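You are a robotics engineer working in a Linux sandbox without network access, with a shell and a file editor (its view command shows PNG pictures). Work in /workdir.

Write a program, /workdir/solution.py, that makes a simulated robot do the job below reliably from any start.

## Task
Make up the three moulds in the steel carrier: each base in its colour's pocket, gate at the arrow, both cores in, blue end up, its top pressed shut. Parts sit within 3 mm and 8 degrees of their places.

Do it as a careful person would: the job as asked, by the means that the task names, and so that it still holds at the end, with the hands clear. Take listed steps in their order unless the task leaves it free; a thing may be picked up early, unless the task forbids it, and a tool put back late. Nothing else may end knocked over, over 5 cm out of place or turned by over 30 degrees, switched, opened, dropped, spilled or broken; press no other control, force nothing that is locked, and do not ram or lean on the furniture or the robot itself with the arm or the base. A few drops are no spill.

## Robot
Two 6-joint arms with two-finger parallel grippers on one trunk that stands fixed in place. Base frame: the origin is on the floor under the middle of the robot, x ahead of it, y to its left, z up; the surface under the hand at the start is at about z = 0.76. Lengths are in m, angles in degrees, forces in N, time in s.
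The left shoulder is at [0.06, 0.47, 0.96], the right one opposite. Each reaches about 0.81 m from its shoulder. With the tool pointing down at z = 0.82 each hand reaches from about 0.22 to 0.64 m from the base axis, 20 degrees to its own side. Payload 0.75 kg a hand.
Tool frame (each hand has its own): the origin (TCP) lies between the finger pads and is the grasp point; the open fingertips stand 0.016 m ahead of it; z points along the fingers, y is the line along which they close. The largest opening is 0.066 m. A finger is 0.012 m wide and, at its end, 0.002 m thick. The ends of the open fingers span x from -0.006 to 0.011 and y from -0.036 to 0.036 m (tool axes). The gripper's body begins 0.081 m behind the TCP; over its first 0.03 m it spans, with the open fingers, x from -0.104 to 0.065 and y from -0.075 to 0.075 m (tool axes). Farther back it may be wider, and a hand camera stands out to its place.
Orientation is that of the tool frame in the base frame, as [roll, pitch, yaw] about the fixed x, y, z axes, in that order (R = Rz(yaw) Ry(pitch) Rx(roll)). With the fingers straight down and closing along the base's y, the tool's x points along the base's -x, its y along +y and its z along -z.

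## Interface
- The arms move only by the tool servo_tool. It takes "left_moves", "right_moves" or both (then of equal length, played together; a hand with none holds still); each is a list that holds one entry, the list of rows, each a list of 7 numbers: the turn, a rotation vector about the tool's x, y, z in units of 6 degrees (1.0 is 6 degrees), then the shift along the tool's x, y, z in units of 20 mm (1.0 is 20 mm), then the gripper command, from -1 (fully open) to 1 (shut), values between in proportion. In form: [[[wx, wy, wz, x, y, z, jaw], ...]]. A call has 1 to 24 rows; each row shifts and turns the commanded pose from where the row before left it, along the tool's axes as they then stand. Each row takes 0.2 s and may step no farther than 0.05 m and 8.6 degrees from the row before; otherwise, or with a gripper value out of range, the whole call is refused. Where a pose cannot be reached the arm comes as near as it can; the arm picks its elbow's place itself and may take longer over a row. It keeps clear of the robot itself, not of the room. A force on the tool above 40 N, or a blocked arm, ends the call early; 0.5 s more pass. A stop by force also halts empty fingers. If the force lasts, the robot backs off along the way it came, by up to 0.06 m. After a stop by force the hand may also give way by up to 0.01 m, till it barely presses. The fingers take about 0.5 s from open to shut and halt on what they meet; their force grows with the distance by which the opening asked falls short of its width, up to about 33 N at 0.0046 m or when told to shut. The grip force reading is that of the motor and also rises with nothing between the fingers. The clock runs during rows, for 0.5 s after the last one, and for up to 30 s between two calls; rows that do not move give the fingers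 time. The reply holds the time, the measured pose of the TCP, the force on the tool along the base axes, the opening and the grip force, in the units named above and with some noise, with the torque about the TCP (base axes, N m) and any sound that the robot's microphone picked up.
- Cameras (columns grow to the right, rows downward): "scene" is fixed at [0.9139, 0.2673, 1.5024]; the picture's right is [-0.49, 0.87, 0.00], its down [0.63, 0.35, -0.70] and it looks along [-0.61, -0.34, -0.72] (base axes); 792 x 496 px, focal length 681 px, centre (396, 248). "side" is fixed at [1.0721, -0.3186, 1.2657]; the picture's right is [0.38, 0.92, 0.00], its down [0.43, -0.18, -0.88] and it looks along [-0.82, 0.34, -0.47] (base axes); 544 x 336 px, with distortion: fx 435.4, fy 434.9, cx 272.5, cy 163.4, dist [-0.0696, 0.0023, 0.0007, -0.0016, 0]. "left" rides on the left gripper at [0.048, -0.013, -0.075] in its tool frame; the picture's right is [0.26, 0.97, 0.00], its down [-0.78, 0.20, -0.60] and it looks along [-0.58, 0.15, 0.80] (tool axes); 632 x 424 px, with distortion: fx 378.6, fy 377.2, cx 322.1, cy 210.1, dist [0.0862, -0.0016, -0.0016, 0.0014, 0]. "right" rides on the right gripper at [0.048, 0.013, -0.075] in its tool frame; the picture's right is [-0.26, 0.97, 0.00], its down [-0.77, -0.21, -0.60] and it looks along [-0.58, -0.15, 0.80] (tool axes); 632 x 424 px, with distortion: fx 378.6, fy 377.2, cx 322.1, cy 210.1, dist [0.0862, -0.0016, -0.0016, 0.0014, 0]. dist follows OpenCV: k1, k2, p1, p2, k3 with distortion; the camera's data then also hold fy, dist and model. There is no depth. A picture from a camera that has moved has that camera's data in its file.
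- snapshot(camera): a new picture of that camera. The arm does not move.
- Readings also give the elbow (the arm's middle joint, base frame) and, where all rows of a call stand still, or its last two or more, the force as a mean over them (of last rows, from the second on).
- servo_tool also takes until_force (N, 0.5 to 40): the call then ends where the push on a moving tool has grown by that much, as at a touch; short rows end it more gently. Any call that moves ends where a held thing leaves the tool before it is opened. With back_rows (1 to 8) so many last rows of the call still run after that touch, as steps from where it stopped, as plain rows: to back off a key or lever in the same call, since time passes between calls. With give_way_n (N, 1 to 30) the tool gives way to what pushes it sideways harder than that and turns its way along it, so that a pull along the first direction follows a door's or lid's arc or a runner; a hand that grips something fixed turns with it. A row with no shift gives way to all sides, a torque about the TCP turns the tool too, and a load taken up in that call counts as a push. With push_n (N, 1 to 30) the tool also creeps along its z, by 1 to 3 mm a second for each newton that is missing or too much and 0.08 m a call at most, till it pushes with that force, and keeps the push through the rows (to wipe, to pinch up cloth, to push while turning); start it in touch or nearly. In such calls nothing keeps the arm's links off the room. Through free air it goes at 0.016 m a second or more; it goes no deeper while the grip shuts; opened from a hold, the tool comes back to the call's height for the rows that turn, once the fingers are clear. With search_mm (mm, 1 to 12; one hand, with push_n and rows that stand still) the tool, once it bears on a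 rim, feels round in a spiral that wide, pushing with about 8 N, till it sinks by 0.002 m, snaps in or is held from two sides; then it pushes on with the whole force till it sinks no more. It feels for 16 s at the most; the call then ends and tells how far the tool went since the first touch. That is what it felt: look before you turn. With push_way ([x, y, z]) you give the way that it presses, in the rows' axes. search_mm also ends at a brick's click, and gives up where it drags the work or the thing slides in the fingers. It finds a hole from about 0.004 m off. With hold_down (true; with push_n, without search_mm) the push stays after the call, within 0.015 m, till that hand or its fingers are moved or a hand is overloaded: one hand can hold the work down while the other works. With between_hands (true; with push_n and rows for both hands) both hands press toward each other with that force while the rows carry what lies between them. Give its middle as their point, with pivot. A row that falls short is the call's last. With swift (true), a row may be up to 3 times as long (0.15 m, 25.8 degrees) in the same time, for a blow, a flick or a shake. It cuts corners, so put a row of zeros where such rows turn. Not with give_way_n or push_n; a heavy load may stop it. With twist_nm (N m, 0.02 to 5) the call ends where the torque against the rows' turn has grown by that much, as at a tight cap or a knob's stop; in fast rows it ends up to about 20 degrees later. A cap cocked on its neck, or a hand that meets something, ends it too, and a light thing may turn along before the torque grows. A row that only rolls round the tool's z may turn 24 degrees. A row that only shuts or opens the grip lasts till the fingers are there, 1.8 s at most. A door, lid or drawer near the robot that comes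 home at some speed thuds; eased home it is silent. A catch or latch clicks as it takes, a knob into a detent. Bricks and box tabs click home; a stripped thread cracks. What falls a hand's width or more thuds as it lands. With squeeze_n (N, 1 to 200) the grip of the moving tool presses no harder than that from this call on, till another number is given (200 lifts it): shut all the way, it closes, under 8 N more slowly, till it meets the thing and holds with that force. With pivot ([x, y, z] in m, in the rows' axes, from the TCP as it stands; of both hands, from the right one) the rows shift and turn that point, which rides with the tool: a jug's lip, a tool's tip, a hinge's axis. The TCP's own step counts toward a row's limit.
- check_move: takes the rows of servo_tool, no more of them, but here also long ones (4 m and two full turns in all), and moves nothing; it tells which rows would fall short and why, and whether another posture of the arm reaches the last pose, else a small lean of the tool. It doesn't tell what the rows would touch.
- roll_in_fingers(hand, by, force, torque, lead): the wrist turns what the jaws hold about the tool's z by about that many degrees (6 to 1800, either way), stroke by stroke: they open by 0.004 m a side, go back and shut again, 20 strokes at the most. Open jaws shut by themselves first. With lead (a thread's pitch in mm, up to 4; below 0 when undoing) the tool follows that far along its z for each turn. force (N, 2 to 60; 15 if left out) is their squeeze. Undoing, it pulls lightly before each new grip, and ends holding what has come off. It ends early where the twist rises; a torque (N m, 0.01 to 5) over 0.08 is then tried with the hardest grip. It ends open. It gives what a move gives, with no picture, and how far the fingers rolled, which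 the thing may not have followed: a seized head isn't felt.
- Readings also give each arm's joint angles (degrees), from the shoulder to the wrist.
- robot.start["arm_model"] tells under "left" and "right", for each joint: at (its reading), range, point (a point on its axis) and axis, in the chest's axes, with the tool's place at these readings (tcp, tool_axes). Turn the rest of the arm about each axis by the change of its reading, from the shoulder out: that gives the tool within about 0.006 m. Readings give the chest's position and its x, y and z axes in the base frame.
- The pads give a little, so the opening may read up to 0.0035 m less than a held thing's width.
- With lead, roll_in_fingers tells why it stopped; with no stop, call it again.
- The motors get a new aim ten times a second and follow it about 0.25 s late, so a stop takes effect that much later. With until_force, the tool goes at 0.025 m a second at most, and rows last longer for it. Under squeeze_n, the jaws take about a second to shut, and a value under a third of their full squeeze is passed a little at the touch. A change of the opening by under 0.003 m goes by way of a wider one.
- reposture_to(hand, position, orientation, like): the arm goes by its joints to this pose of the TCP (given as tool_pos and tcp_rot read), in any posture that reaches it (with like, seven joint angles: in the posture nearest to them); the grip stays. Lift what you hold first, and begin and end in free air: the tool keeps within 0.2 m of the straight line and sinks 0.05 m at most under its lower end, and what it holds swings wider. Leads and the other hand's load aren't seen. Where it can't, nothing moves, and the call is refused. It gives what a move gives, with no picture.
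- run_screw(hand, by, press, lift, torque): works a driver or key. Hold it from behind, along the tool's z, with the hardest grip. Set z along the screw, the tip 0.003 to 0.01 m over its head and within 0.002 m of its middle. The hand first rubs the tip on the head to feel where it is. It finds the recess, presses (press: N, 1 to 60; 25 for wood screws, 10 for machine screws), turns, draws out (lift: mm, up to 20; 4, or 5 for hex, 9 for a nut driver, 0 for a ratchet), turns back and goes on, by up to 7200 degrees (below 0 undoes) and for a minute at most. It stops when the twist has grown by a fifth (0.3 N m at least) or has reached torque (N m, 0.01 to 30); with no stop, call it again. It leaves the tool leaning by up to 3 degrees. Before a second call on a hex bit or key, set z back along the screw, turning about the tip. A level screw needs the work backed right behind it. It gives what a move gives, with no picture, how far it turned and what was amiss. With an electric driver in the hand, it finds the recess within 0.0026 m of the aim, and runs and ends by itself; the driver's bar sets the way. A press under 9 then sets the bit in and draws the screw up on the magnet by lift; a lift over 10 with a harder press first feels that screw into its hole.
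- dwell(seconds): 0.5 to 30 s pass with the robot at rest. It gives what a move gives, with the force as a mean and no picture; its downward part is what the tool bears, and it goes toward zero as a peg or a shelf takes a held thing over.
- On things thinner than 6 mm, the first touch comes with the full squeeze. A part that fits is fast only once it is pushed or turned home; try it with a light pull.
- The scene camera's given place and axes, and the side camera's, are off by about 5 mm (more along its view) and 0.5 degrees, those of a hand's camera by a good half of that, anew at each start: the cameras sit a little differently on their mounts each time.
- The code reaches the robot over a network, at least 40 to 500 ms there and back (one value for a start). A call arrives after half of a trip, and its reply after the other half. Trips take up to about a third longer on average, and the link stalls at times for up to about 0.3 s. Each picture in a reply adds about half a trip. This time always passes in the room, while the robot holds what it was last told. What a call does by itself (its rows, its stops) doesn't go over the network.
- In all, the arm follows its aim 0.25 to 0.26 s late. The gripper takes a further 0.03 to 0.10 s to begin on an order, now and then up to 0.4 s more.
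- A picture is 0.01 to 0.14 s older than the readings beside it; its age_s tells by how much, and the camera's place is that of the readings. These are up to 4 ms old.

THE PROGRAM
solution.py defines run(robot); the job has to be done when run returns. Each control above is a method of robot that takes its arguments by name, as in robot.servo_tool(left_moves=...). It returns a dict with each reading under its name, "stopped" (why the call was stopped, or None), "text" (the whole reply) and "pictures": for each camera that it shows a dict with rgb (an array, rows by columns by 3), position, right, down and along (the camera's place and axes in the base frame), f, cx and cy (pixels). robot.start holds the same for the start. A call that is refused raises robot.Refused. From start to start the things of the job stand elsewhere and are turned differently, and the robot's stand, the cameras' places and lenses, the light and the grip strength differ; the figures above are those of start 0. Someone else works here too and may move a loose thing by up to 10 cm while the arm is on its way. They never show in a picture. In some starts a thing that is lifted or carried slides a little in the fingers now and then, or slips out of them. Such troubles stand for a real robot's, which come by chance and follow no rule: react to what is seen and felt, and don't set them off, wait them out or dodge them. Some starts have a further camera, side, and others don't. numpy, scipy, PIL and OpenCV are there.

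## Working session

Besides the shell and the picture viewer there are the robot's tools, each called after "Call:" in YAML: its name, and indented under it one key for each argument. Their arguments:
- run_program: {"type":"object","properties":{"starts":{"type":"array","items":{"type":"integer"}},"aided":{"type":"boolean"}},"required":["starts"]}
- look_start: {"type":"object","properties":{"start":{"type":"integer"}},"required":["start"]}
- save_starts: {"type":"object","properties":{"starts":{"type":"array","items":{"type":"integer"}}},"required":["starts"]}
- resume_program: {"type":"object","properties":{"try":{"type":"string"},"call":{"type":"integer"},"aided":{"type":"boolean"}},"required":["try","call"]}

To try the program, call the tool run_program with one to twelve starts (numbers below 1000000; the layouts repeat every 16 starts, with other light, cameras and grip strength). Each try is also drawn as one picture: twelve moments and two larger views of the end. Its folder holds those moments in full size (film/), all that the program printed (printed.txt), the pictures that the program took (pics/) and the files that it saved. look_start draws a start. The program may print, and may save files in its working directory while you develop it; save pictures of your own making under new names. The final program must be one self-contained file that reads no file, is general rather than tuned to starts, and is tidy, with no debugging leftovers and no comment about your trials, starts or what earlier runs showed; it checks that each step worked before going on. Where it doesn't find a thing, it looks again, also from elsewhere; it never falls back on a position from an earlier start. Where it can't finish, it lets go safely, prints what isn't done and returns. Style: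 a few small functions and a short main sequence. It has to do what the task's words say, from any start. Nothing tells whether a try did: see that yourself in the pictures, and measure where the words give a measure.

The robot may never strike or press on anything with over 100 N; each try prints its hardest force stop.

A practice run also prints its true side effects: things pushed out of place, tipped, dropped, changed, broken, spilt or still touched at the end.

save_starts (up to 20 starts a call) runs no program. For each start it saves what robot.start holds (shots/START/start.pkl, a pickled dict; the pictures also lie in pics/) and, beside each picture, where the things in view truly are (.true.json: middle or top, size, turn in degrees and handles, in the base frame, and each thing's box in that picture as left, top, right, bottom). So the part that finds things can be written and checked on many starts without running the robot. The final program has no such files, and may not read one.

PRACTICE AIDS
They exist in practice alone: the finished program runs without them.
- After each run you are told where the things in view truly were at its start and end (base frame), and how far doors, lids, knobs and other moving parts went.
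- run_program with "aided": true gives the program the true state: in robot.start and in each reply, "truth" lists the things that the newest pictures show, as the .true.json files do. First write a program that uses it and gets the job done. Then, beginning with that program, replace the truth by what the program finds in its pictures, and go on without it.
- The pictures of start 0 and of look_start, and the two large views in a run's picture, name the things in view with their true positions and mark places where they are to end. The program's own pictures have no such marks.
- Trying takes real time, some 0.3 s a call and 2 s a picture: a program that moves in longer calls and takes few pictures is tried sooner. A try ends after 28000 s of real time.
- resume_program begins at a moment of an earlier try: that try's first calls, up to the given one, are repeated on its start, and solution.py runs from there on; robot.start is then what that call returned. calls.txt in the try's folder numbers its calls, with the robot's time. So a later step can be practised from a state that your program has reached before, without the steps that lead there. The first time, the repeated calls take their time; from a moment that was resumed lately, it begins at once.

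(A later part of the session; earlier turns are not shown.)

View /workdir/v/z.png

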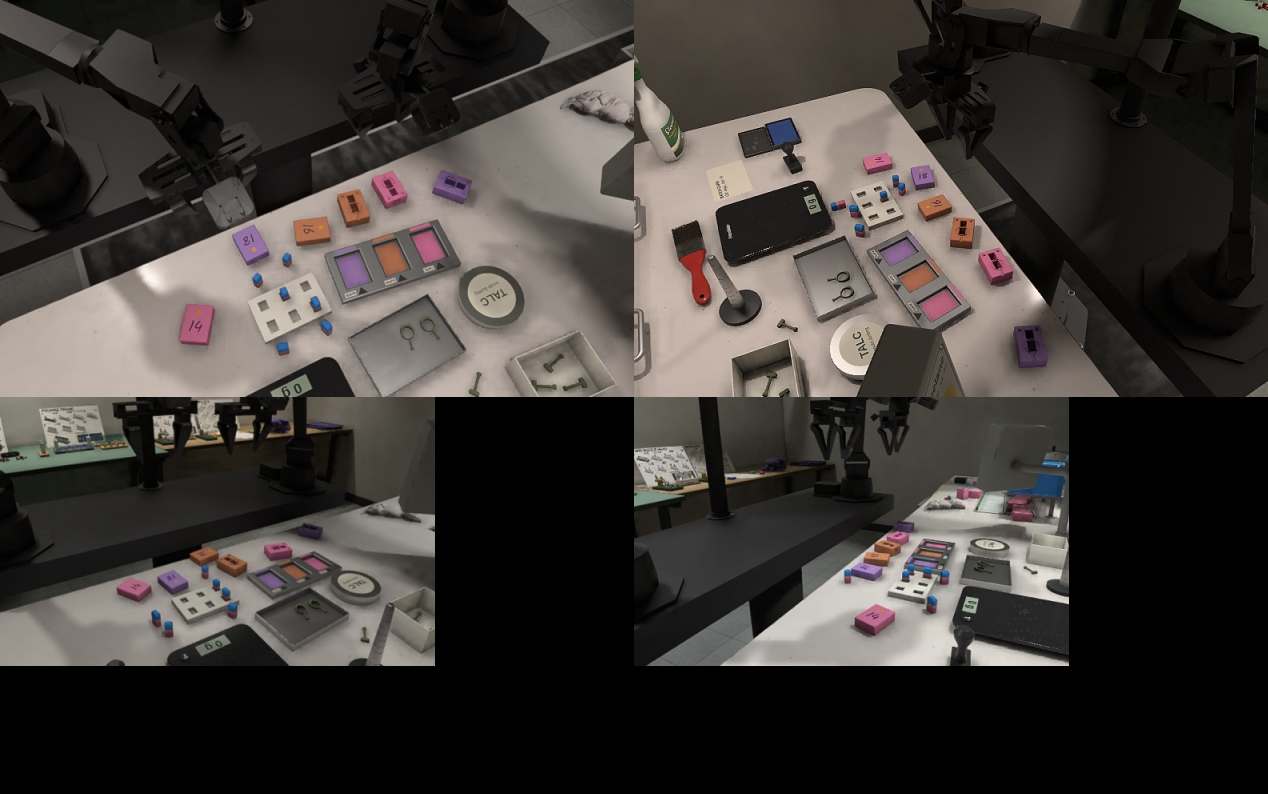

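```bash
cd /workdir; wc -l src/* dev/*.py; cat src/1_*.py src/2_*.py
```

```text
    61 src/1_geometry.py
   100 src/2_things.py
   293 src/3_vision.py
   176 src/4_arm.py
   251 src/5_bench.py
   116 src/6_plan.py
   255 src/7_job.py
    22 dev/ae.py
    27 dev/ae2.py
    50 dev/ba.py
    19 dev/band.py
    27 dev/dbg.py
    13 dev/ed.py
    16 dev/f1.py
    40 dev/fing.py
    19 dev/fr.py
    30 dev/fr2.py
   102 dev/hook.py
    31 dev/hue.py
    62 dev/kin0.py
    21 dev/kin1.py
    27 dev/lay.py
    26 dev/m1.py
    33 dev/m2.py
    21 dev/rect.py
     7 dev/sheet.py
    11 dev/show.py
    13 dev/sum.py
    22 dev/t1.py
     9 dev/t2.py
    16 dev/t3.py
    29 dev/t4.py
    28 dev/t5.py
    27 dev/t6.py
   160 dev/vis0.py
  2160 total
"""Make up the three moulds in the steel carrier: bases, then cores, then tops, pressed shut.

The parts are found by fitting their shapes to the edges in the hand cameras' pictures. A first
survey also calibrates the arms. Each round of the main loop then plans one pick and place from
what was last seen, by way of a bare spot on the table where one grip cannot do it all.
Lengths are in metres and angles in radians; poses are 4 x 4 matrices in the base frame.
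"""
from dataclasses import dataclass, replace
from functools import cache
from itertools import product

import cv2
import numpy as np
from numpy.linalg import inv, norm
from scipy.optimize import least_squares
from scipy.spatial.transform import Rotation

MM, DEG = 0.001, np.pi / 180
TABLE = 0.76


# ---------------------------------------------------------------- poses

def pose(R, p=(0, 0, 0)):
    T = np.zeros(np.broadcast_shapes(np.shape(R)[:-2], np.shape(p)[:-1]) + (4, 4))
    T[..., :3, :3], T[..., :3, 3], T[..., 3, 3] = R, p, 1
    return T


def shift(x=0.0, y=0.0, z=0.0):
    return pose(np.eye(3), np.stack(np.broadcast_arrays(x, y, z), -1))


def turn(axis, angle):
    return pose(Rotation.from_rotvec(np.multiply.outer(angle, np.eye(3)["xyz".index(axis)])).as_matrix())


def exp(step):
    """The pose of a step: a rotation vector followed by a shift."""
    return pose(cv2.Rodrigues(np.array(step[:3], float))[0], step[3:])


def log(T):
    return np.concatenate([Rotation.from_matrix(T[..., :3, :3]).as_rotvec(), T[..., :3, 3]], -1)


def apply(T, points):
    return np.asarray(points) @ np.swapaxes(T[..., :3, :3], -1, -2) + T[..., :3, 3][..., None, :]


def apart(A, B):
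    """The distance and the angle between two poses."""
    step = log(inv(A) @ B)
    return norm(step[3:]), norm(step[:3])


def spread(tilt, yaw, across, height):
    """How far a pose may be off, from degrees and millimetres."""
    return np.array([tilt * DEG, tilt * DEG, yaw * DEG, across * MM, across * MM, height * MM])


# ---------------------------------------------------------------- the things and their shapes

POCKETS = {"pink": -74 * MM, "brown": 0.0, "purple": 74 * MM}
CORES = ("broad", "narrow")
SIZE = {"carrier": (226, 98, 14), "base": (45.8, 63.8, 26), "top": (45.8, 63.8, 20),
        "broad": (11.5, 18, 32), "narrow": (11.5, 14.7, 32)}
SEAT_ON_BASE = {"broad": shift(0, 6 * MM, 8 * MM), "narrow": shift(0, -15 * MM, 8 * MM),
                "top": shift(0, 0, 26 * MM)}
STAND_FLOOR, STAND_TOP = 5 * MM, 14 * MM
FACES = [turn(axis, angle * DEG) for axis, angle in
         (("x", 0), ("x", 90), ("x", -90), ("y", 90), ("y", -90), ("x", 180))]


@dataclass(eq=False)
class Thing:
    """Its own frame has the origin in the middle of its underside and y toward the gate."""
    kind: str
    colour: str
    T: np.ndarray
    seen_from: float = TABLE - 0.05     # below this height it is hidden, as in the core stand
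    holder: object = None               # the thing that it is seated in
    shut: bool = False                  # whether a top has been pressed home
    score: float = 0.0
    weight: np.ndarray = None           # what the last picture told about its pose

    @property
    def size(self):
        return np.array(SIZE[self.kind]) * MM

    @property
    def middle(self):
        return self.T[:3, 3] + self.T[:3, 2] * self.size[2] / 2

    def corners(self):
        return apply(self.T, np.array(list(product((-0.5, 0.5), (-0.5, 0.5), (0, 1)))) * self.size)


def resting(kind, x, y, yaw, face=FACES[0], floor=TABLE):
    """The pose of a thing that rests on one of its faces, with its middle above x, y."""
    size = np.array(SIZE[kind]) * MM
    height = abs(face[2, :3]) @ size / 2
    return shift(x, y, floor + height) @ turn("z", yaw) @ face @ shift(z=-size[2] / 2)


def plate(x, width, y0, y1, z):
    return np.array([[x + side * width / 2, y, z] for side in (-1, 1) for y in (y0, y1)])


def rounded(kind, levels, radius=2.2):
    """Points on a block with round corners; each level is a height and an inset, in mm."""
    half, points = np.array(SIZE[kind][:2]) / 2, []
    for (z, inset), signs, angle in product(levels, product((-1, 1), repeat=2), np.arange(4) * 30 * DEG):
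        bend = max(radius - inset, 0.3 * radius)
        points.append([*signs * (half - inset - bend + bend * np.array([np.cos(angle), np.sin(angle)])), z])
    return np.array(points)


@cache
def patches(kind, colour):
    """A thing's convex patches of one paint each, as points in its own frame."""
    if kind == "carrier":
        found = []
        for paint, x in POCKETS.items():
            x /= MM
            arrow = np.array([[x, 32.7, 14], [x + 9, 46, 14], [x - 9, 46, 14]])
            found += [(plate(x, 40, -46.6, -40.6, 14), paint), (plate(x, 39.8, -33.1, 24.8, 6), paint),
                      (arrow, "dark")]
    elif kind in CORES:
        found = [(rounded(kind, [(0, 1.8), (1.8, 0), (15, 0)]), "pink"),
                 (rounded(kind, [(19.1, 0), (28.9, 0), (32, 2)]), "blue")]
    else:
        edge = [(0, 2.15), (0.29, 1.08), (1.08, 0.29), (2.15, 0)]
        found = [(rounded(kind, edge + [(SIZE[kind][2] - z, inset) for z, inset in edge]), colour)]
        if kind == "base":
            found += [(plate(0, 12.8, -3.7, 15.5, 25.6), "dark"), (plate(0, 12.8, -23, -7.1, 25.6), "dark")]
        else:
            around = np.arange(12) * 30 * DEG
            found.append((np.c_[4.2 * np.cos(around), 16.9 + 4.2 * np.sin(around), np.full(12, 20)], "yellow"))
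    return [(points * MM, paint) for points, paint in found]


@cache
def solids(kind):
    """The boxes of a thing that block the view, as lowest and highest corners."""
    if kind == "carrier":
        boxes = [[(x0, -49, 0), (x1, 49, 14)] for x0, x1 in ((-113, -97.6), (-50.4, -23.6), (23.6, 50.4), (97.6, 113))]
        boxes += [[(-113, -49, 0), (113, -36.6, 14)], [(-113, 28.6, 0), (113, 49, 14)]]
    else:
        x, y, z = SIZE[kind]
        boxes = [[(-x / 2, -y / 2, 0), (x / 2, y / 2, 30 if kind in CORES else z)]]
    return np.array(boxes) * MM


def finger(opening, side):
    """The corners of a finger's wedge, in the tool frame."""
    wedge = np.array([[-1.8, 0, 16.4], [8.1, 0, 16.5], [8.1, 1.7, 16.5],
                      [19.4, 26.6, -40], [-22.1, 5.6, -40], [15.1, 5, -40]]) * MM
    return (wedge + [0, opening / 2, 0]) * [1, side, 1]
```

```bash
cd /workdir; cat src/3_*.py
```

```text
# ---------------------------------------------------------------- pictures

PAINTS = {"pink": (305, 350, 0.19), "brown": (6, 29, 0.22), "purple": (250, 292, 0.16),
          "blue": (203, 220, 0.33), "yellow": (30, 50, 0.38)}      # range of hue, least saturation
LAYERS = [*PAINTS, "dark", "red-green", "green-blue", "light"]
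DARK, LIGHT = LAYERS.index("dark"), LAYERS.index("light")


def camera_of(picture):
    axes = np.array([picture["right"], picture["down"], picture["along"]]).T
    return pose(Rotation.from_matrix(axes).as_matrix(), picture["position"])


def split_paints(rgb):
    """The picture in LAYERS, with its bright grey parts taken for white."""
    rgb = rgb.astype(np.float32)
    few = rgb[::3, ::3].reshape(-1, 3)
    grey = few.mean(1)
    white = (few.max(1) < 250) & (grey > 0.55 * np.percentile(grey, 90)) & (np.ptp(few, axis=1) < 0.25 * grey)
    r, g, b = cv2.split(cv2.GaussianBlur(rgb, (0, 0), 0.6) / (np.median(few[white] if white.any() else few, 0) + 1))
    u, v, light = r - (g + b) / 2, 0.866 * (g - b), (r + g + b) / 3
    chroma, hue = cv2.cartToPolar(u, v, angleInDegrees=True)
    saturation = chroma / (np.maximum(np.maximum(r, g), b) + 0.05)
    paints = [np.clip(np.minimum(hue - low, high - hue) / 6 + 0.5, 0, 1) * np.clip((saturation - least) / 0.08 + 0.5, 0, 1)
              for low, high, least in PAINTS.values()]
    return np.array(paints + [-np.log(light + 0.05), u, v, light], np.float32)


class Shot:
    """A hand camera's picture, the pose that it was taken from and what the fingers hide of it."""

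    def __init__(self, picture, camera, tool, opening):
        self.picture, self.layers = picture, split_paints(picture["rgb"])
        self.focal = np.array([picture["f"], picture.get("fy", picture["f"])])
        self.centre = np.array([picture["cx"], picture["cy"]])
        self.lens = np.array(picture.get("dist", np.zeros(5)), float)
        self.view, self.eye, self.tool = inv(camera), camera[:3, 3], tool
        hand = []
        for side in (-1, 1):
            wedge = finger(opening, side)
            root = [[x * MM, side * (y * MM + opening / 2), z * MM]
                    for (x, z), y in product(((23, -43), (26, -50), (14, -42), (-20, -55)), (4, 26))]
            hand += [np.r_[wedge[:3], 1.15 * wedge[3:] - 0.15 * wedge[[2, 0, 1]]], root]
        self.blind = self.cover([apply(tool, points) for points in hand], 5)
        self.blind[:4] = self.blind[-4:] = self.blind[:, :4] = self.blind[:, -4:] = True

    def project(self, points):
        local = apply(self.view, points)
        x, y = (local[..., :2] / np.maximum(local[..., 2:], 0.005)).T
        k1, k2, p1, p2, k3 = self.lens
        r = np.minimum(x * x + y * y, 2)
        gain = 1 + r * (k1 + r * (k2 + r * k3))
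        bent = [x * gain + 2 * p1 * x * y + p2 * (r + 2 * x * x), y * gain + p1 * (r + 2 * y * y) + 2 * p2 * x * y]
        return np.array(bent).T * self.focal + self.centre

    def on_level(self, pixels, z):
        """Where the rays through these pixels meet the level z, as x and y."""
        rays = cv2.undistortPoints(((pixels - self.centre) / self.focal)[:, None], np.eye(3), self.lens)[:, 0]
        rays = np.c_[rays, np.ones(len(rays))] @ self.view[:3, :3]
        return self.eye[:2] + rays[:, :2] * (z - self.eye[2]) / np.minimum(rays[:, 2:], -0.05)

    def border(self, points, pitch=4):
        """Evenly spaced points on the outline of a convex shape, and its direction there."""
        local = apply(self.view, points)
        if local[:, 2].min() < 0.01:
            return np.zeros((2, 0, 3))
        flat = (local[:, :2] / local[:, 2:] * self.focal).astype(np.float32)
        first = cv2.convexHull(flat, returnPoints=False)[:, 0]
        second = np.roll(first, -1)
        lengths = norm(flat[second] - flat[first], axis=1)
        ends = np.cumsum(lengths)
        steps = np.arange(pitch / 2, ends[-1], max(pitch, ends[-1] / 400))
        side = np.searchsorted(ends, steps)
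        along = (points[second] - points[first])[side]
        return points[second][side] - along * ((ends[side] - steps) / lengths[side])[:, None], along

    def cover(self, shapes, margin):
        """The pixels that these convex shapes cover."""
        mask = np.zeros(self.layers.shape[1:], np.uint8)
        for points in shapes:
            outline = self.border(points)[0]
            if len(outline) > 2:
                cv2.fillPoly(mask, [np.int32(self.project(outline))], 1)
        return cv2.dilate(mask, np.ones((2 * margin + 1,) * 2, np.uint8)) > 0

    def within(self, mask, pixels):
        column, row = np.clip(pixels + 0.5, 0, np.array(mask.shape[::-1]) - 1).astype(int).T
        return mask[row, column]

    def read(self, layer, pixels):
        """Values of a layer, or of one layer for each row of pixels."""
        _, rows, columns = self.layers.shape
        u = np.clip(pixels[..., 0], 0, columns - 1)
        v = np.clip(pixels[..., 1], 0, rows - 1) + np.reshape(layer, (-1, 1)) * rows
        return cv2.remap(self.layers.reshape(-1, columns), *np.float32(np.broadcast_arrays(u, v)), cv2.INTER_LINEAR)

    def edges(self, layer, pixels, normals, reach):
        """How far out along each normal the paint ends, and whether it does so within reach."""
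        steps = np.arange(-reach - 2, reach + 3)
        values = self.read(layer, pixels[:, None] + normals[:, None] * steps[:, None])
        fall = 0.5 * (values[:, :-4] - values[:, 4:]) + 0.7 * (values[:, 1:-3] - values[:, 3:-1])
        best = np.argmax(np.minimum(fall, 1.3) * (1 - 0.4 * (steps[2:-2] / reach) ** 2) + 0.02 * fall, 1)
        found = fall[np.arange(len(best)), best] > np.where(layer == DARK, 0.35, 0.55)
        offset, use = steps[2:-2][best].astype(float), np.where((layer == DARK)[:, None], [0, 0, 1], [1, 1, 0])
        for _ in range(2):
            across = pixels[:, None] + normals[:, None] * (offset[:, None] + np.linspace(-2.5, 2.5, 11))[..., None]
            tint = np.stack([self.read(k, across) for k in range(DARK + 1, LIGHT + 1)], -1) * use[:, None]
            tint -= tint[:, -2:].mean(1, keepdims=True)
            inner = tint[:, :2].mean(1, keepdims=True)
            share = (tint * inner).sum(2) / ((inner ** 2).sum(2) + 1e-6)
            offset += np.clip(np.clip(share[:, 1:-1], -0.2, 1.2).sum(1) / 2 - 2.25, -1, 1)
        return offset, found


def in_line(thing, eye, points, margin):
    """Which of the points the thing hides from the eye, and which are seen against it."""
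    local = apply(inv(thing.T), np.r_[[eye], points])
    rays = local[0] - local[1:] + 1e-12
    crossings = ((solids(thing.kind) + [[-margin], [margin]])[:, :, None] - local[1:]) / rays
    enter, leave = crossings.min(1).max(2), crossings.max(1).min(2)
    return ((leave > np.maximum(enter, 0)) & (enter < 1)).any(0), (leave > enter).any(0)


def outlines(shot, group, scene):
    """Visible points on the paint borders of a group of things, and the share that is visible."""
    parts = []
    for index, thing in enumerate(group):
        for points, paint in patches(thing.kind, thing.colour):
            points, along = shot.border(apply(thing.T, points))
            parts.append(np.c_[points, along, np.tile([LAYERS.index(paint), index, thing.seen_from], (len(points), 1))])
    parts = np.concatenate(parts)
    total = len(parts)
    parts = parts[~shot.within(shot.blind, shot.project(parts[:, :3])) & (parts[:, 2] > parts[:, 8])]
    for index, thing in enumerate([*group, *scene]):
        if len(parts) and norm(parts[:, :3] - thing.middle, axis=1).min() < norm(thing.size) / 2 + 0.07:
            own = parts[:, 7] == index
            hidden, against = in_line(thing, shot.eye, parts[:, :3], 0.7 * MM)
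            if thing.colour in POCKETS:
                hidden |= against & (parts[:, 6] == LAYERS.index(thing.colour))
            if own.any():
                hidden[own] = in_line(thing, shot.eye, parts[own, :3], -1.2 * MM)[0]
            parts = parts[~hidden]
    return parts[:, :3], parts[:, 3:6], parts[:, 6].astype(int), len(parts) / max(total, 1)


def align(shot, borders, blind, frame, doubt, reaches):
    """The rigid move that lays model borders on the picture's edges.

    borders(move) gives them; doubt is the move's likely size in the given frame. Also returns the
    share of the border that matches and the weight of that evidence.
    """
    step, move, back = np.zeros(6), np.eye(4), inv(frame)
    for reach in reaches:
        points, along, layer = borders(move)
        if len(points) < 8:
            return np.eye(4), 0.0, np.zeros((6, 6))
        pixels = shot.project(points)
        normals = (shot.project(points + along / 1000) - pixels)[:, ::-1] * [1, -1]
        normals /= norm(normals, axis=1, keepdims=True) + 1e-12
        offset, found = shot.edges(layer, pixels, normals, reach)
        edges, unmoved = pixels + normals * offset[:, None], apply(inv(move), points)
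        found &= ~shot.within(blind, edges)
        for _ in range(3):
            points = apply(move, unmoved)
            local = apply(shot.view, points)
            miss = ((edges - shot.project(points)) * normals).sum(1)
            slope = np.c_[normals, -(normals * local[:, :2]).sum(1) / local[:, 2]] * shot.focal[0] / local[:, 2:]
            slope = slope @ shot.view[:3, :3] @ frame[:3, :3]
            slope = np.c_[np.cross(apply(back, points) - step[3:], slope), slope]
            trusted = slope.T * found / (1 + (3 * miss / reach) ** 2)
            step += np.linalg.solve(trusted @ slope + np.diag(doubt ** -2.0), trusted @ miss - step / doubt ** 2)
            move = frame @ exp(step) @ back
    return move, np.mean(found / (1 + (miss / 1.2) ** 4)), trusted @ slope


def fit(shot, group, scene, doubt, frame=None, reaches=(16, 8, 4, 3)):
    """A copy of the group's first thing where the picture shows the group, moved as one body."""
    def borders(move):
        return outlines(shot, [replace(thing, T=move @ thing.T) for thing in group], scene)[:3]

    lead = group[0]
    frame = shift(*lead.T[:3, 3]) if frame is None else frame
    move, score, weight = align(shot, borders, shot.blind, frame, doubt, reaches)
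    return replace(lead, T=move @ lead.T, score=score, weight=weight)


def fit_fingers(shot, opening):
    """The tool's pose as the dark wedges of the fingers show it, and how well they match."""
    def borders(move):
        tool = move @ shot.tool
        points, along = np.concatenate([shot.border(apply(tool, finger(opening, side))) for side in (-1, 1)], 1)
        free = apply(inv(tool), points)[:, 2] > -22 * MM
        return points[free], along[free], np.full(free.sum(), DARK)

    nothing = np.zeros_like(shot.blind)
    move, score, _ = align(shot, borders, nothing, shot.tool, spread(0.3, 0.3, 2.5, 3), (25, 20, 12, 8, 4, 3))
    return move @ shot.tool, score


def marks(shot, thing):
    """How well a thing's upper face shows its marks, from 0 to 1: holes and ring, dot or blue tip."""
    if thing.kind == "carrier" or apply(inv(thing.T), [shot.eye])[0, 2] < thing.size[2] + 0.02:
        return 0.5
    x, y = np.mgrid[-18:19, -28:29].reshape(2, -1)
    if thing.kind != "base":
        spot = np.hypot(x, y - 17 * (thing.kind == "top")) < 3
        x, y = x[spot], y[spot]
    pixels = shot.project(apply(thing.T, np.c_[x * MM, y * MM, np.full(len(x), thing.size[2])]))
    clear = ~shot.within(shot.blind, pixels)
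    if clear.mean() < 0.6:
        return 0.0
    values = shot.read(LAYERS.index({"base": "dark", "top": "yellow"}.get(thing.kind, "blue")), pixels[None])[0]
    if thing.kind != "base":
        return values[clear].mean()
    recess = (abs(x) < 7) & (y > -23.5) & (y < 16) | (abs(np.hypot(x, y - 7.5) - 12.2) < 1)
    return np.nan_to_num(np.corrcoef(values[clear], recess[clear])[0, 1])


def blobs(shot, paint, taken):
    """The pixels of each patch of a paint outside the mask taken."""
    mask = cv2.morphologyEx(np.uint8((shot.layers[LAYERS.index(paint)] > 0.5) & ~taken), cv2.MORPH_OPEN, np.ones((3, 3)))
    contours = cv2.findContours(mask, cv2.RETR_EXTERNAL, cv2.CHAIN_APPROX_SIMPLE)[0]
    return [contour[:, 0].astype(float) for contour in contours if cv2.contourArea(contour) > 60]


def footprint(shot, blob, z):
    """Middle, heading and area of the rectangle round a blob that is taken to lie at the level z."""
    (x, y), sides, angle = cv2.minAreaRect(np.float32(shot.on_level(blob, z) / MM))
    return x * MM, y * MM, angle * DEG, sides[0] * sides[1]


def guesses(shot, paint, blob, upright, floor):
    """The things, upright or fallen, that a blob of paint could belong to if it rests on that floor."""
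    if paint == "blue":
        x, y, yaw, area = footprint(shot, blob, floor + (28 if upright else 8) * MM)
        if not 100 < area < 900:
            return
        for kind, eighth in product(CORES, range(4 if upright else 8)):
            heading = yaw + eighth * 45 * DEG
            if upright:
                yield Thing(kind, paint, resting(kind, x, y, heading, floor=floor))
                yield Thing(kind, paint, resting(kind, x, y, heading, floor=floor + STAND_FLOOR), floor + STAND_TOP + MM)
            else:
                for face in FACES[1], FACES[3]:
                    yield Thing(kind, paint, resting(kind, x, y, heading, face, floor) @ shift(z=-9.5 * MM))
        return
    x, y, yaw, area = footprint(shot, blob, floor + 12 * MM)
    if 1200 < area < 8000:
        for heading in yaw + np.arange(4) * 90 * DEG:
            for kind, face in product(("base", "top"), FACES[:1] if upright else FACES[1:]):
                yield Thing(kind, paint, resting(kind, x, y, heading, face, floor))
            if upright and floor == TABLE:
                pocket = shift(*footprint(shot, blob, TABLE + 6 * MM)[:2], TABLE) @ turn("z", heading)
                yield Thing("carrier", "steel", pocket @ shift(-POCKETS[paint], 4 * MM))


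def near(shot, point):
    """Whether a point is close enough to the camera, and seen steeply enough, to trust the picture."""
    ray = shot.eye - point
    return norm(ray) < min(0.38, 1.6 * ray[2])


def best_of(shot, candidates, scene, doubt):
    """The candidate that fits the picture best, or None if none fits well and is well in view."""
    rough = sorted((fit(shot, [thing], scene, doubt, reaches=(14, 7)) for thing in candidates),
                   key=lambda thing: -thing.score - 0.3 * marks(shot, thing))
    rated = []
    for thing in (fit(shot, [thing], scene, doubt, reaches=(6, 3, 3)) for thing in rough[:8]):
        marked, visible = marks(shot, thing), outlines(shot, [thing], scene)[3]
        least = 0.45 if thing.T[2, 2] > 0.9 else 0.7
        if thing.score > 0.7 and marked >= 0.5 and visible > least:
            rated.append((thing.score + 0.3 * marked + 0.3 * visible, thing))
    return max(rated, key=lambda entry: entry[0], default=(0, None))[1]


def silhouettes(shot, things, margin):
    return shot.cover([apply(thing.T, points) for thing in things for points, _ in patches(thing.kind, thing.colour)]
                      + [thing.corners() for thing in things if thing.kind in CORES], margin)


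def discover(shot, known, paints, doubt, stances=(True, False), floors=(TABLE,)):
    """The things that the picture shows besides the known ones, upright (True) or fallen (False)."""
    found, rim = [], cv2.dilate(np.uint8(shot.blind), np.ones((5, 5))) > 0
    for upright, paint in product(stances, paints):
        for blob in blobs(shot, paint, silhouettes(shot, known + found, 3) | shot.blind):
            x, y = shot.on_level(blob, TABLE).mean(0)
            whole = not shot.within(rim, blob).any() or (upright and paint != "blue")
            if whole and near(shot, [x, y, TABLE]) and shot.within(silhouettes(shot, found, 3), blob).mean() < 0.5:
                options = [thing for floor in floors for thing in guesses(shot, paint, blob, upright, floor)]
                thing = best_of(shot, options, known + found, doubt)
                found += [thing] if thing else []
    return found
```

```bash
cd /workdir; cat src/4_*.py src/6_*.py
```

```text
# ---------------------------------------------------------------- the arms

DOWN = turn("y", np.pi)                                 # fingers down, camera looking ahead
FLANGE = turn("y", -np.pi / 2) @ DOWN
ROW_UNITS = np.array([6 * DEG] * 3 + [20 * MM] * 3)
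JOINT_LOW = np.array([-120, -100, 16, -75, 18, -168]) * DEG
JOINT_HIGH = np.array([120, -10.5, 150, 75, 121, 168]) * DEG
# Likely size of an arm's errors: joint offsets, bending under load, camera mount, shoulder's place.
ERROR_SIZES = np.r_[np.array([1.5, 1.5, 1.5, 3, 3, 3, 0.7, 1.2, 0.7]) * DEG, spread(0.4, 0.4, 2.5, 3), [2 * MM] * 3]
WIDE_OPEN = 66 * MM
PAD = shift(3 * MM, 0, 13 * MM)                         # where the fingertips grip, in the tool frame
TIP = shift(3 * MM, 0, 16.5 * MM)


class Arm:
    """One arm. Its joints are heading, shoulder, elbow, forearm roll, wrist pitch and wrist roll."""

    def __init__(self, robot, side):
        model = robot.start["arm_model"][side]
        joints = np.array(model["point"])
        self.robot, self.side, self.sign = robot, side, 1 if side == "left" else -1
        self.shoulder = joints[1] + robot.start["chest position"]
        self.links = norm([joints[3] - joints[1], joints[5] - joints[3], model["tcp"] - joints[5]], axis=1)
        self.take(robot.start)
        self.given_mount = self.mount = inv(self.forward(self.q)) @ camera_of(robot.start["pictures"][side])
        self.errors, self.mount_score = np.zeros(len(ERROR_SIZES)), 0.6
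        self.aim, self.aim_known, self.jaw = self.q, False, WIDE_OPEN
        self.extra_lead = np.zeros((2, 6))
        self.held, self.in_hand = None, None
        self.rest = shift(0.28, 0.33 * self.sign, TABLE + 0.22) @ DOWN

    def take(self, reply):
        turned = Rotation.from_euler("xyz", reply[f"{self.side}_tcp_rot"], degrees=True).as_matrix()
        self.q = self.inverse(pose(turned, reply[f"{self.side}_tool_pos"]))
        self.opening = reply[f"{self.side}_gripper_width"]
        self.force, self.reply = reply[f"{self.side}_wrist_force"], reply

    def forward(self, q):
        q, (upper, fore, hand) = np.moveaxis(q, -1, 0), self.links
        return (shift(*self.shoulder) @ turn("z", q[0]) @ turn("y", q[1]) @ shift(upper) @ turn("y", q[2]) @ shift(fore)
                @ turn("x", q[3]) @ turn("y", q[4]) @ turn("x", q[5]) @ shift(hand) @ FLANGE)

    def inverse(self, T):
        upper, fore, hand = self.links
        x, y, z = np.moveaxis(T[..., :3, 3] - hand * T[..., :3, 2] - self.shoulder, -1, 0)
        elbow = np.arccos(np.clip((x * x + y * y + z * z - upper ** 2 - fore ** 2) / (2 * upper * fore), -1, 0.985))
        heading = np.arctan2(y, x)
        pitch = -np.arctan2(z, np.hypot(x, y)) - np.arctan2(fore * np.sin(elbow), upper + fore * np.cos(elbow))
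        W = turn("y", -pitch - elbow) @ turn("z", -heading) @ T @ FLANGE.T
        return np.stack([heading, pitch, elbow, np.arctan2(W[..., 1, 0], -W[..., 2, 0]),
                         np.arccos(np.clip(W[..., 0, 0], -1, 1)), np.arctan2(W[..., 0, 1], W[..., 0, 2])], -1)

    @staticmethod
    def misreading(q, errors):
        """By how much the joints truly stand beyond their readings q."""
        upper, fore, hand = np.cos([q[..., 1], q[..., 1] + q[..., 2], q[..., 1] + q[..., 2] + q[..., 4]])
        bending = np.stack([upper + fore - 1.6, fore - 0.8, hand], -1) * errors[6:9]
        return errors[:6] + bending @ np.eye(6)[[1, 2, 4]]

    def camera(self, q, errors=None):
        errors = self.errors if errors is None else errors
        return shift(*errors[15:]) @ self.forward(q + self.misreading(q, errors)) @ exp(errors[9:15]) @ self.given_mount

    @property
    def tool(self):
        """The true pose of the tool."""
        return self.camera(self.q) @ inv(self.mount)

    def joints(self, T):
        """The readings at which the tool truly has the pose T."""
        true = self.inverse(shift(*-self.errors[15:]) @ T @ self.mount @ inv(exp(self.errors[9:15]) @ self.given_mount))
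        return true - self.misreading(true - self.misreading(true, self.errors), self.errors)

    def room(self, T):
        """How far the joints are from their limits at the pose T; below zero it is out of reach."""
        q = self.joints(T)
        return np.minimum(q - JOINT_LOW, JOINT_HIGH - q).min(-1)

    def lead(self, q, way):
        """How far the command has to lie beyond q against weight and friction, for joints going that way."""
        lever = self.links[0] * np.cos(q[1]) + self.links[1] * np.cos(q[1] + q[2])
        sag = np.array([0, 2.9 * lever, 0.27, 0, 0.05, 0]) * DEG
        friction = np.array([0.17, 0.3 + 1.5 * lever, 0.3, 0.15, 0.28, 0.15]) * DEG
        return way * friction - sag + np.where(way > 0, *self.extra_lead) * abs(way)

    def send(self, aims, **options):
        """Plays commanded joint angles as rows; tells whether they ran to their end."""
        path = [self.aim]
        for aim in aims:
            distance, angle = apart(self.forward(path[-1]), self.forward(aim))
            path += list(np.linspace(path[-1], aim, 2 + int(max(distance / 0.045, angle / (7.8 * DEG))))[1:])
        poses = self.forward(np.array(path))
        rows = np.c_[log(inv(poses[:-1]) @ poses[1:]) / ROW_UNITS, np.full(len(path) - 1, 1 - 2 * self.jaw / WIDE_OPEN)]
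        for first in range(0, len(rows), 24):
            self.take(self.robot.servo_tool(**{f"{self.side}_moves": [rows[first:first + 24].tolist()]}, **options))
            if self.reply["stopped"]:
                self.aim, self.aim_known = self.q + self.lead(self.q, 0), False
                return False
        self.aim = path[-1]
        return True

    def go(self, T, pace=20 * MM, free=True):
        """Moves the tool to T, easing out. In free air it learns the joints' friction as it goes."""
        start, goal = self.q, self.joints(T)
        way = np.sign(goal - start) * (abs(goal - start) > 0.05 * DEG)
        count = 2 + int(max(apart(self.tool, T)[0] / pace, abs(goal - start).max() / (6 * DEG)))
        path = start + np.outer(np.sin(np.linspace(0, np.pi / 2, count + 1)[1:]), goal - start)
        if not self.send([np.where(way, q + self.lead(q, way), self.aim) for q in path]):
            return False
        if free:
            self.extra_lead = np.clip(self.extra_lead + 0.4 * (goal - self.q) * [way > 0, way < 0], -DEG, DEG)
        return True

    def settle(self, T, within=0.7 * MM, tries=5):
        """Goes to T and corrects until the tool reads that it is there."""
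        for _ in range(tries):
            now = self.tool
            miss = now[:3, 3] - T[:3, 3]
            if norm(miss * [1, 1, 0.3]) < within and apart(now, T)[1] < 0.8 * DEG:
                break
            if not self.go(T):
                return False
        return True

    def lower(self, T):
        """Sinks to T in short steps, each a gentle push at most; returns how far above T it stays."""
        for _ in range(10):
            before = self.tool[2, 3] - T[2, 3]
            self.go(shift(z=max(before - 6 * MM, 0)) @ T, 5 * MM, free=False)
            if before < 6 * MM or self.tool[2, 3] - T[2, 3] > before - 1.5 * MM:
                break
        return self.tool[2, 3] - T[2, 3]

    def swing(self, T):
        """Goes to T through free air by the joints, which also makes the command known anew."""
        goal = self.joints(T)
        goal += self.lead(goal, 0)
        aim = self.forward(goal)
        try:
            self.take(self.robot.reposture_to(hand=self.side, position=aim[:3, 3].tolist(),
                                              orientation=Rotation.from_matrix(aim[:3, :3]).as_euler("xyz", True).tolist()))
        except self.robot.Refused:
            return self.go(T)
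        self.aim, self.aim_known = goal, not self.reply["stopped"]
        return self.aim_known

    def open_to(self, opening):
        self.jaw = min(opening, WIDE_OPEN)
        return self.send([self.aim])

    def picture(self):
        """A new picture from the hand's camera; the joint readings are renewed from its place."""
        picture = self.robot.snapshot(camera=self.side)["pictures"][self.side]
        self.q = self.inverse(camera_of(picture) @ inv(self.given_mount))
        return picture

    def shot(self, picture, opening):
        camera = self.camera(self.inverse(camera_of(picture) @ inv(self.given_mount)))
        return Shot(picture, camera, camera @ inv(self.mount), opening)

    def viewpoint(self, x, y, height, heading, lean=0):
        """A tool pose that shows the table at x, y; heading and lean are in degrees."""
        facing = turn("z", heading * DEG) @ turn("y", lean * DEG) @ DOWN
        return shift(x, y, TABLE) @ facing @ shift(0.3 * height - 0.015, z=-height)

    def rise(self, z):
        """Lifts the tool straight up to the height z."""
        tool = self.tool
        return tool[2, 3] > z - 8 * MM or self.go(shift(z=z - tool[2, 3]) @ tool)

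    def park(self):
        if apart(self.tool, self.rest)[0] > 0.05:
            self.rise(TABLE + 0.1)
            self.go(self.rest, 30 * MM)


# ---------------------------------------------------------------- planning

GRIP_HEIGHT = {"base": 15 * MM, "top": 10 * MM, "broad": 25.5 * MM, "narrow": 25.5 * MM}
PLAY = 10 * MM                                          # how much wider than a thing the fingers open
BODY = np.array([[x, y, z] for x0, x1, half, z in ((-104, -35, 28, -81), (-35, 35, 75, -81), (35, 65, 36, -70))
                 for x in np.linspace(x0, x1, 4) for y in np.linspace(-half, half, 7)]) * MM


@dataclass
class Move:
    """One pick and place. It ends in the thing's seat in the holder or, with none, on a bare spot."""
    cost: float
    thing: Thing
    arm: Arm
    grip: np.ndarray
    width: float
    goal: np.ndarray
    holder: Thing


@cache
def grips(kind):
    """The ways to grip a thing: tool poses in its frame, widths between the fingers and costs.

    The last column tells where the camera looks along a core, and so cannot see how it leans.
    """
    across = {0: shift(z=GRIP_HEIGHT[kind]) @ turn("z", 90 * DEG), 1: shift(z=GRIP_HEIGHT[kind]),
              2: shift(z=SIZE[kind][2] / 2 * MM) @ turn("x", 90 * DEG)}
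    axes = [axis for axis in across if SIZE[kind][axis] * MM + PLAY < WIDE_OPEN]
    found = [(across[axis] @ DOWN @ turn("z", flip * DEG) @ turn("y", pitch * DEG) @ shift(z=-shallow * MM) @ inv(PAD),
              SIZE[kind][axis] * MM, 0.1 * shallow + 0.05 * axis, kind in CORES and pitch > 5)
             for axis, pitch, flip, shallow in product(axes, range(-180, 180, 5), (0, 180), (0, 2.5))]
    return [np.array(column) for column in zip(*found)]


@cache
def finger_points(opening):
    """Points on the outside of both fingers, in the tool frame."""
    levels = [(16.5 - up, np.interp(up, (0, 56), (-2, -22)), np.interp(up, (0, 56), (8, 19)), 1.7 + 0.44 * up)
              for up in (0, 5, 11, 18, 28, 40, 56)]
    return np.array([[x, side * (opening / 2 / MM + y), z] for z, x0, x1, thick in levels
                     for x in np.linspace(x0, x1, 3) for y in (0, thick) for side in (-1, 1)]) * MM


def levelled(thing):
    """A thing's pose without the small tilt that is only an error of sight."""
    axis = np.argmax(abs(thing.T[2, :3]))
    up = thing.T[:3, axis] * np.sign(thing.T[2, axis])
    if up[2] < np.cos(5 * DEG):
        return thing.T
    return shift(*thing.middle) @ exp([*np.cross(up, [0, 0, 1]), 0, 0, 0]) @ shift(*-thing.middle) @ thing.T


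def grip_costs(bench, kind, T, maps):
    """What each arm's each grip costs on a thing at the pose T; infinite where it cannot be done."""
    poses, widths, extra, blind = grips(kind)
    tools, costs = T @ poses, np.full((len(bench.arms), len(poses)), np.inf)
    tilt = np.arccos(np.clip(-tools[:, 2, 2], -1, 1))
    usable = (tilt < 52 * DEG) & (abs(tools[:, 2, 1]) < 0.5)
    for width in np.unique(widths[usable]):
        which = np.flatnonzero(usable & (widths == width))
        fingers = apply(tools[which], finger_points(width + PLAY))
        body = apply(tools[which], BODY)
        hit, tight, risky = [[(points[..., 2] < TABLE + heights[cells(points)] + gap).any(1) for points, gap in
                              ((fingers, 0.5 * MM), (body, 8 * MM))] for heights in maps]
        cost = extra[which] + 0.2 * blind[which] + 0.5 * (tilt[which] / (30 * DEG)) ** 2 + 0.4 * np.any(tight, 0) + 0.3 * risky[0] + 1.0 * risky[1]
        for failed in bench.failed:
            cost += 0.6 * ((norm(tools[which, :3, 3] - failed[:3, 3], axis=1) < 15 * MM) & (tools[which, :3, 0] @ failed[:3, 0] > 0.9))
        for index, arm in enumerate(bench.arms):
            room = np.minimum(arm.room(tools[which]), arm.room(shift(z=0.06) @ tools[which]))
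            costs[index, which] = np.where(np.any(hit, 0) | (room < 0), np.inf, cost + 0.4 * np.exp(-room / (6 * DEG)))
    return costs.ravel()


def bare_spots(bench, thing, heights):
    """Places with room to put a thing down, the best for handing it from arm to arm first."""
    def room(mask):
        return cv2.distanceTransform(np.uint8(mask), cv2.DIST_L2, 5) * CELL

    regions = cv2.connectedComponents(np.uint8(room(bench.bare | (bench.heights(None, 20 * MM) > 0)) > 10 * MM))[1]
    table = (regions == regions[cells(thing.middle)]) & (room(bench.table) > thing.size[1] / 2)
    spare = table * room(bench.bare & (heights == 0)) - max(norm(thing.size[:2]) / 2, 22 * MM)
    stretch = np.max([norm(GRID - arm.shoulder[:2], axis=2) for arm in bench.arms], 0)
    worth = np.where(spare > 0, 2 * np.minimum(spare, 12 * MM) - np.maximum(stretch, 0.56), -np.inf)
    spots = []
    while len(spots) < 12 and worth.max() > -0.8:
        best = np.unravel_index(worth.argmax(), GRID_SHAPE)
        spots.append((*GRID[best], 0.3 * np.exp(-spare[best] / (6 * MM))))
        worth[norm(GRID - GRID[best], axis=2) < (12 + 4 * len(spots)) * MM] = -np.inf
    return spots


def plan(bench, thing, holders):
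    """The first move of the cheapest way to seat a thing in one of the holders, or None."""
    heights = bench.heights(thing, 2 * MM)
    maps = heights, bench.heights(thing, 6 * MM), np.where(bench.bare, 0, 25 * MM)
    places = [(T, holder, 0.0) for holder in holders for T in twins(thing.kind, seat_of(thing.kind, holder, thing.colour))]
    seats, start = len(places), grip_costs(bench, thing.kind, levelled(thing), maps)
    unseen = np.tile(4.0 * grips(thing.kind)[3], len(bench.arms))
    costs = [1.5 * grip_costs(bench, thing.kind, T, maps) + unseen for T, _, _ in places]
    if np.min(start + costs) > 1.5:
        faces = FACES[:1] if thing.T[2, 2] > 0.9 else FACES[:5]
        places += [(resting(thing.kind, x, y, yaw * DEG, face), None, crowded) for (x, y, crowded), yaw, face
                   in product(bare_spots(bench, thing, heights), range(0, 360, 30), faces)]
        costs += [crowded + grip_costs(bench, thing.kind, T, maps) for T, _, crowded in places[seats:]]
    costs = np.array(costs)
    remaining = np.r_[np.zeros(seats), np.full(len(places) - seats, np.inf)]
    for _ in range(3):
        remaining[seats:] = 1 + (costs[seats:] + (costs + remaining[:, None]).min(0)).min(1)
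    totals = 1 + start + costs + remaining[:, None]
    place, choice = np.unravel_index(totals.argmin(), totals.shape)
    arm, grip = divmod(choice, len(grips(thing.kind)[0]))
    if np.isfinite(totals.min()):
        return Move(totals.min(), thing, bench.arms[arm], *(column[grip] for column in grips(thing.kind)[:2]), *places[place][:2])
```

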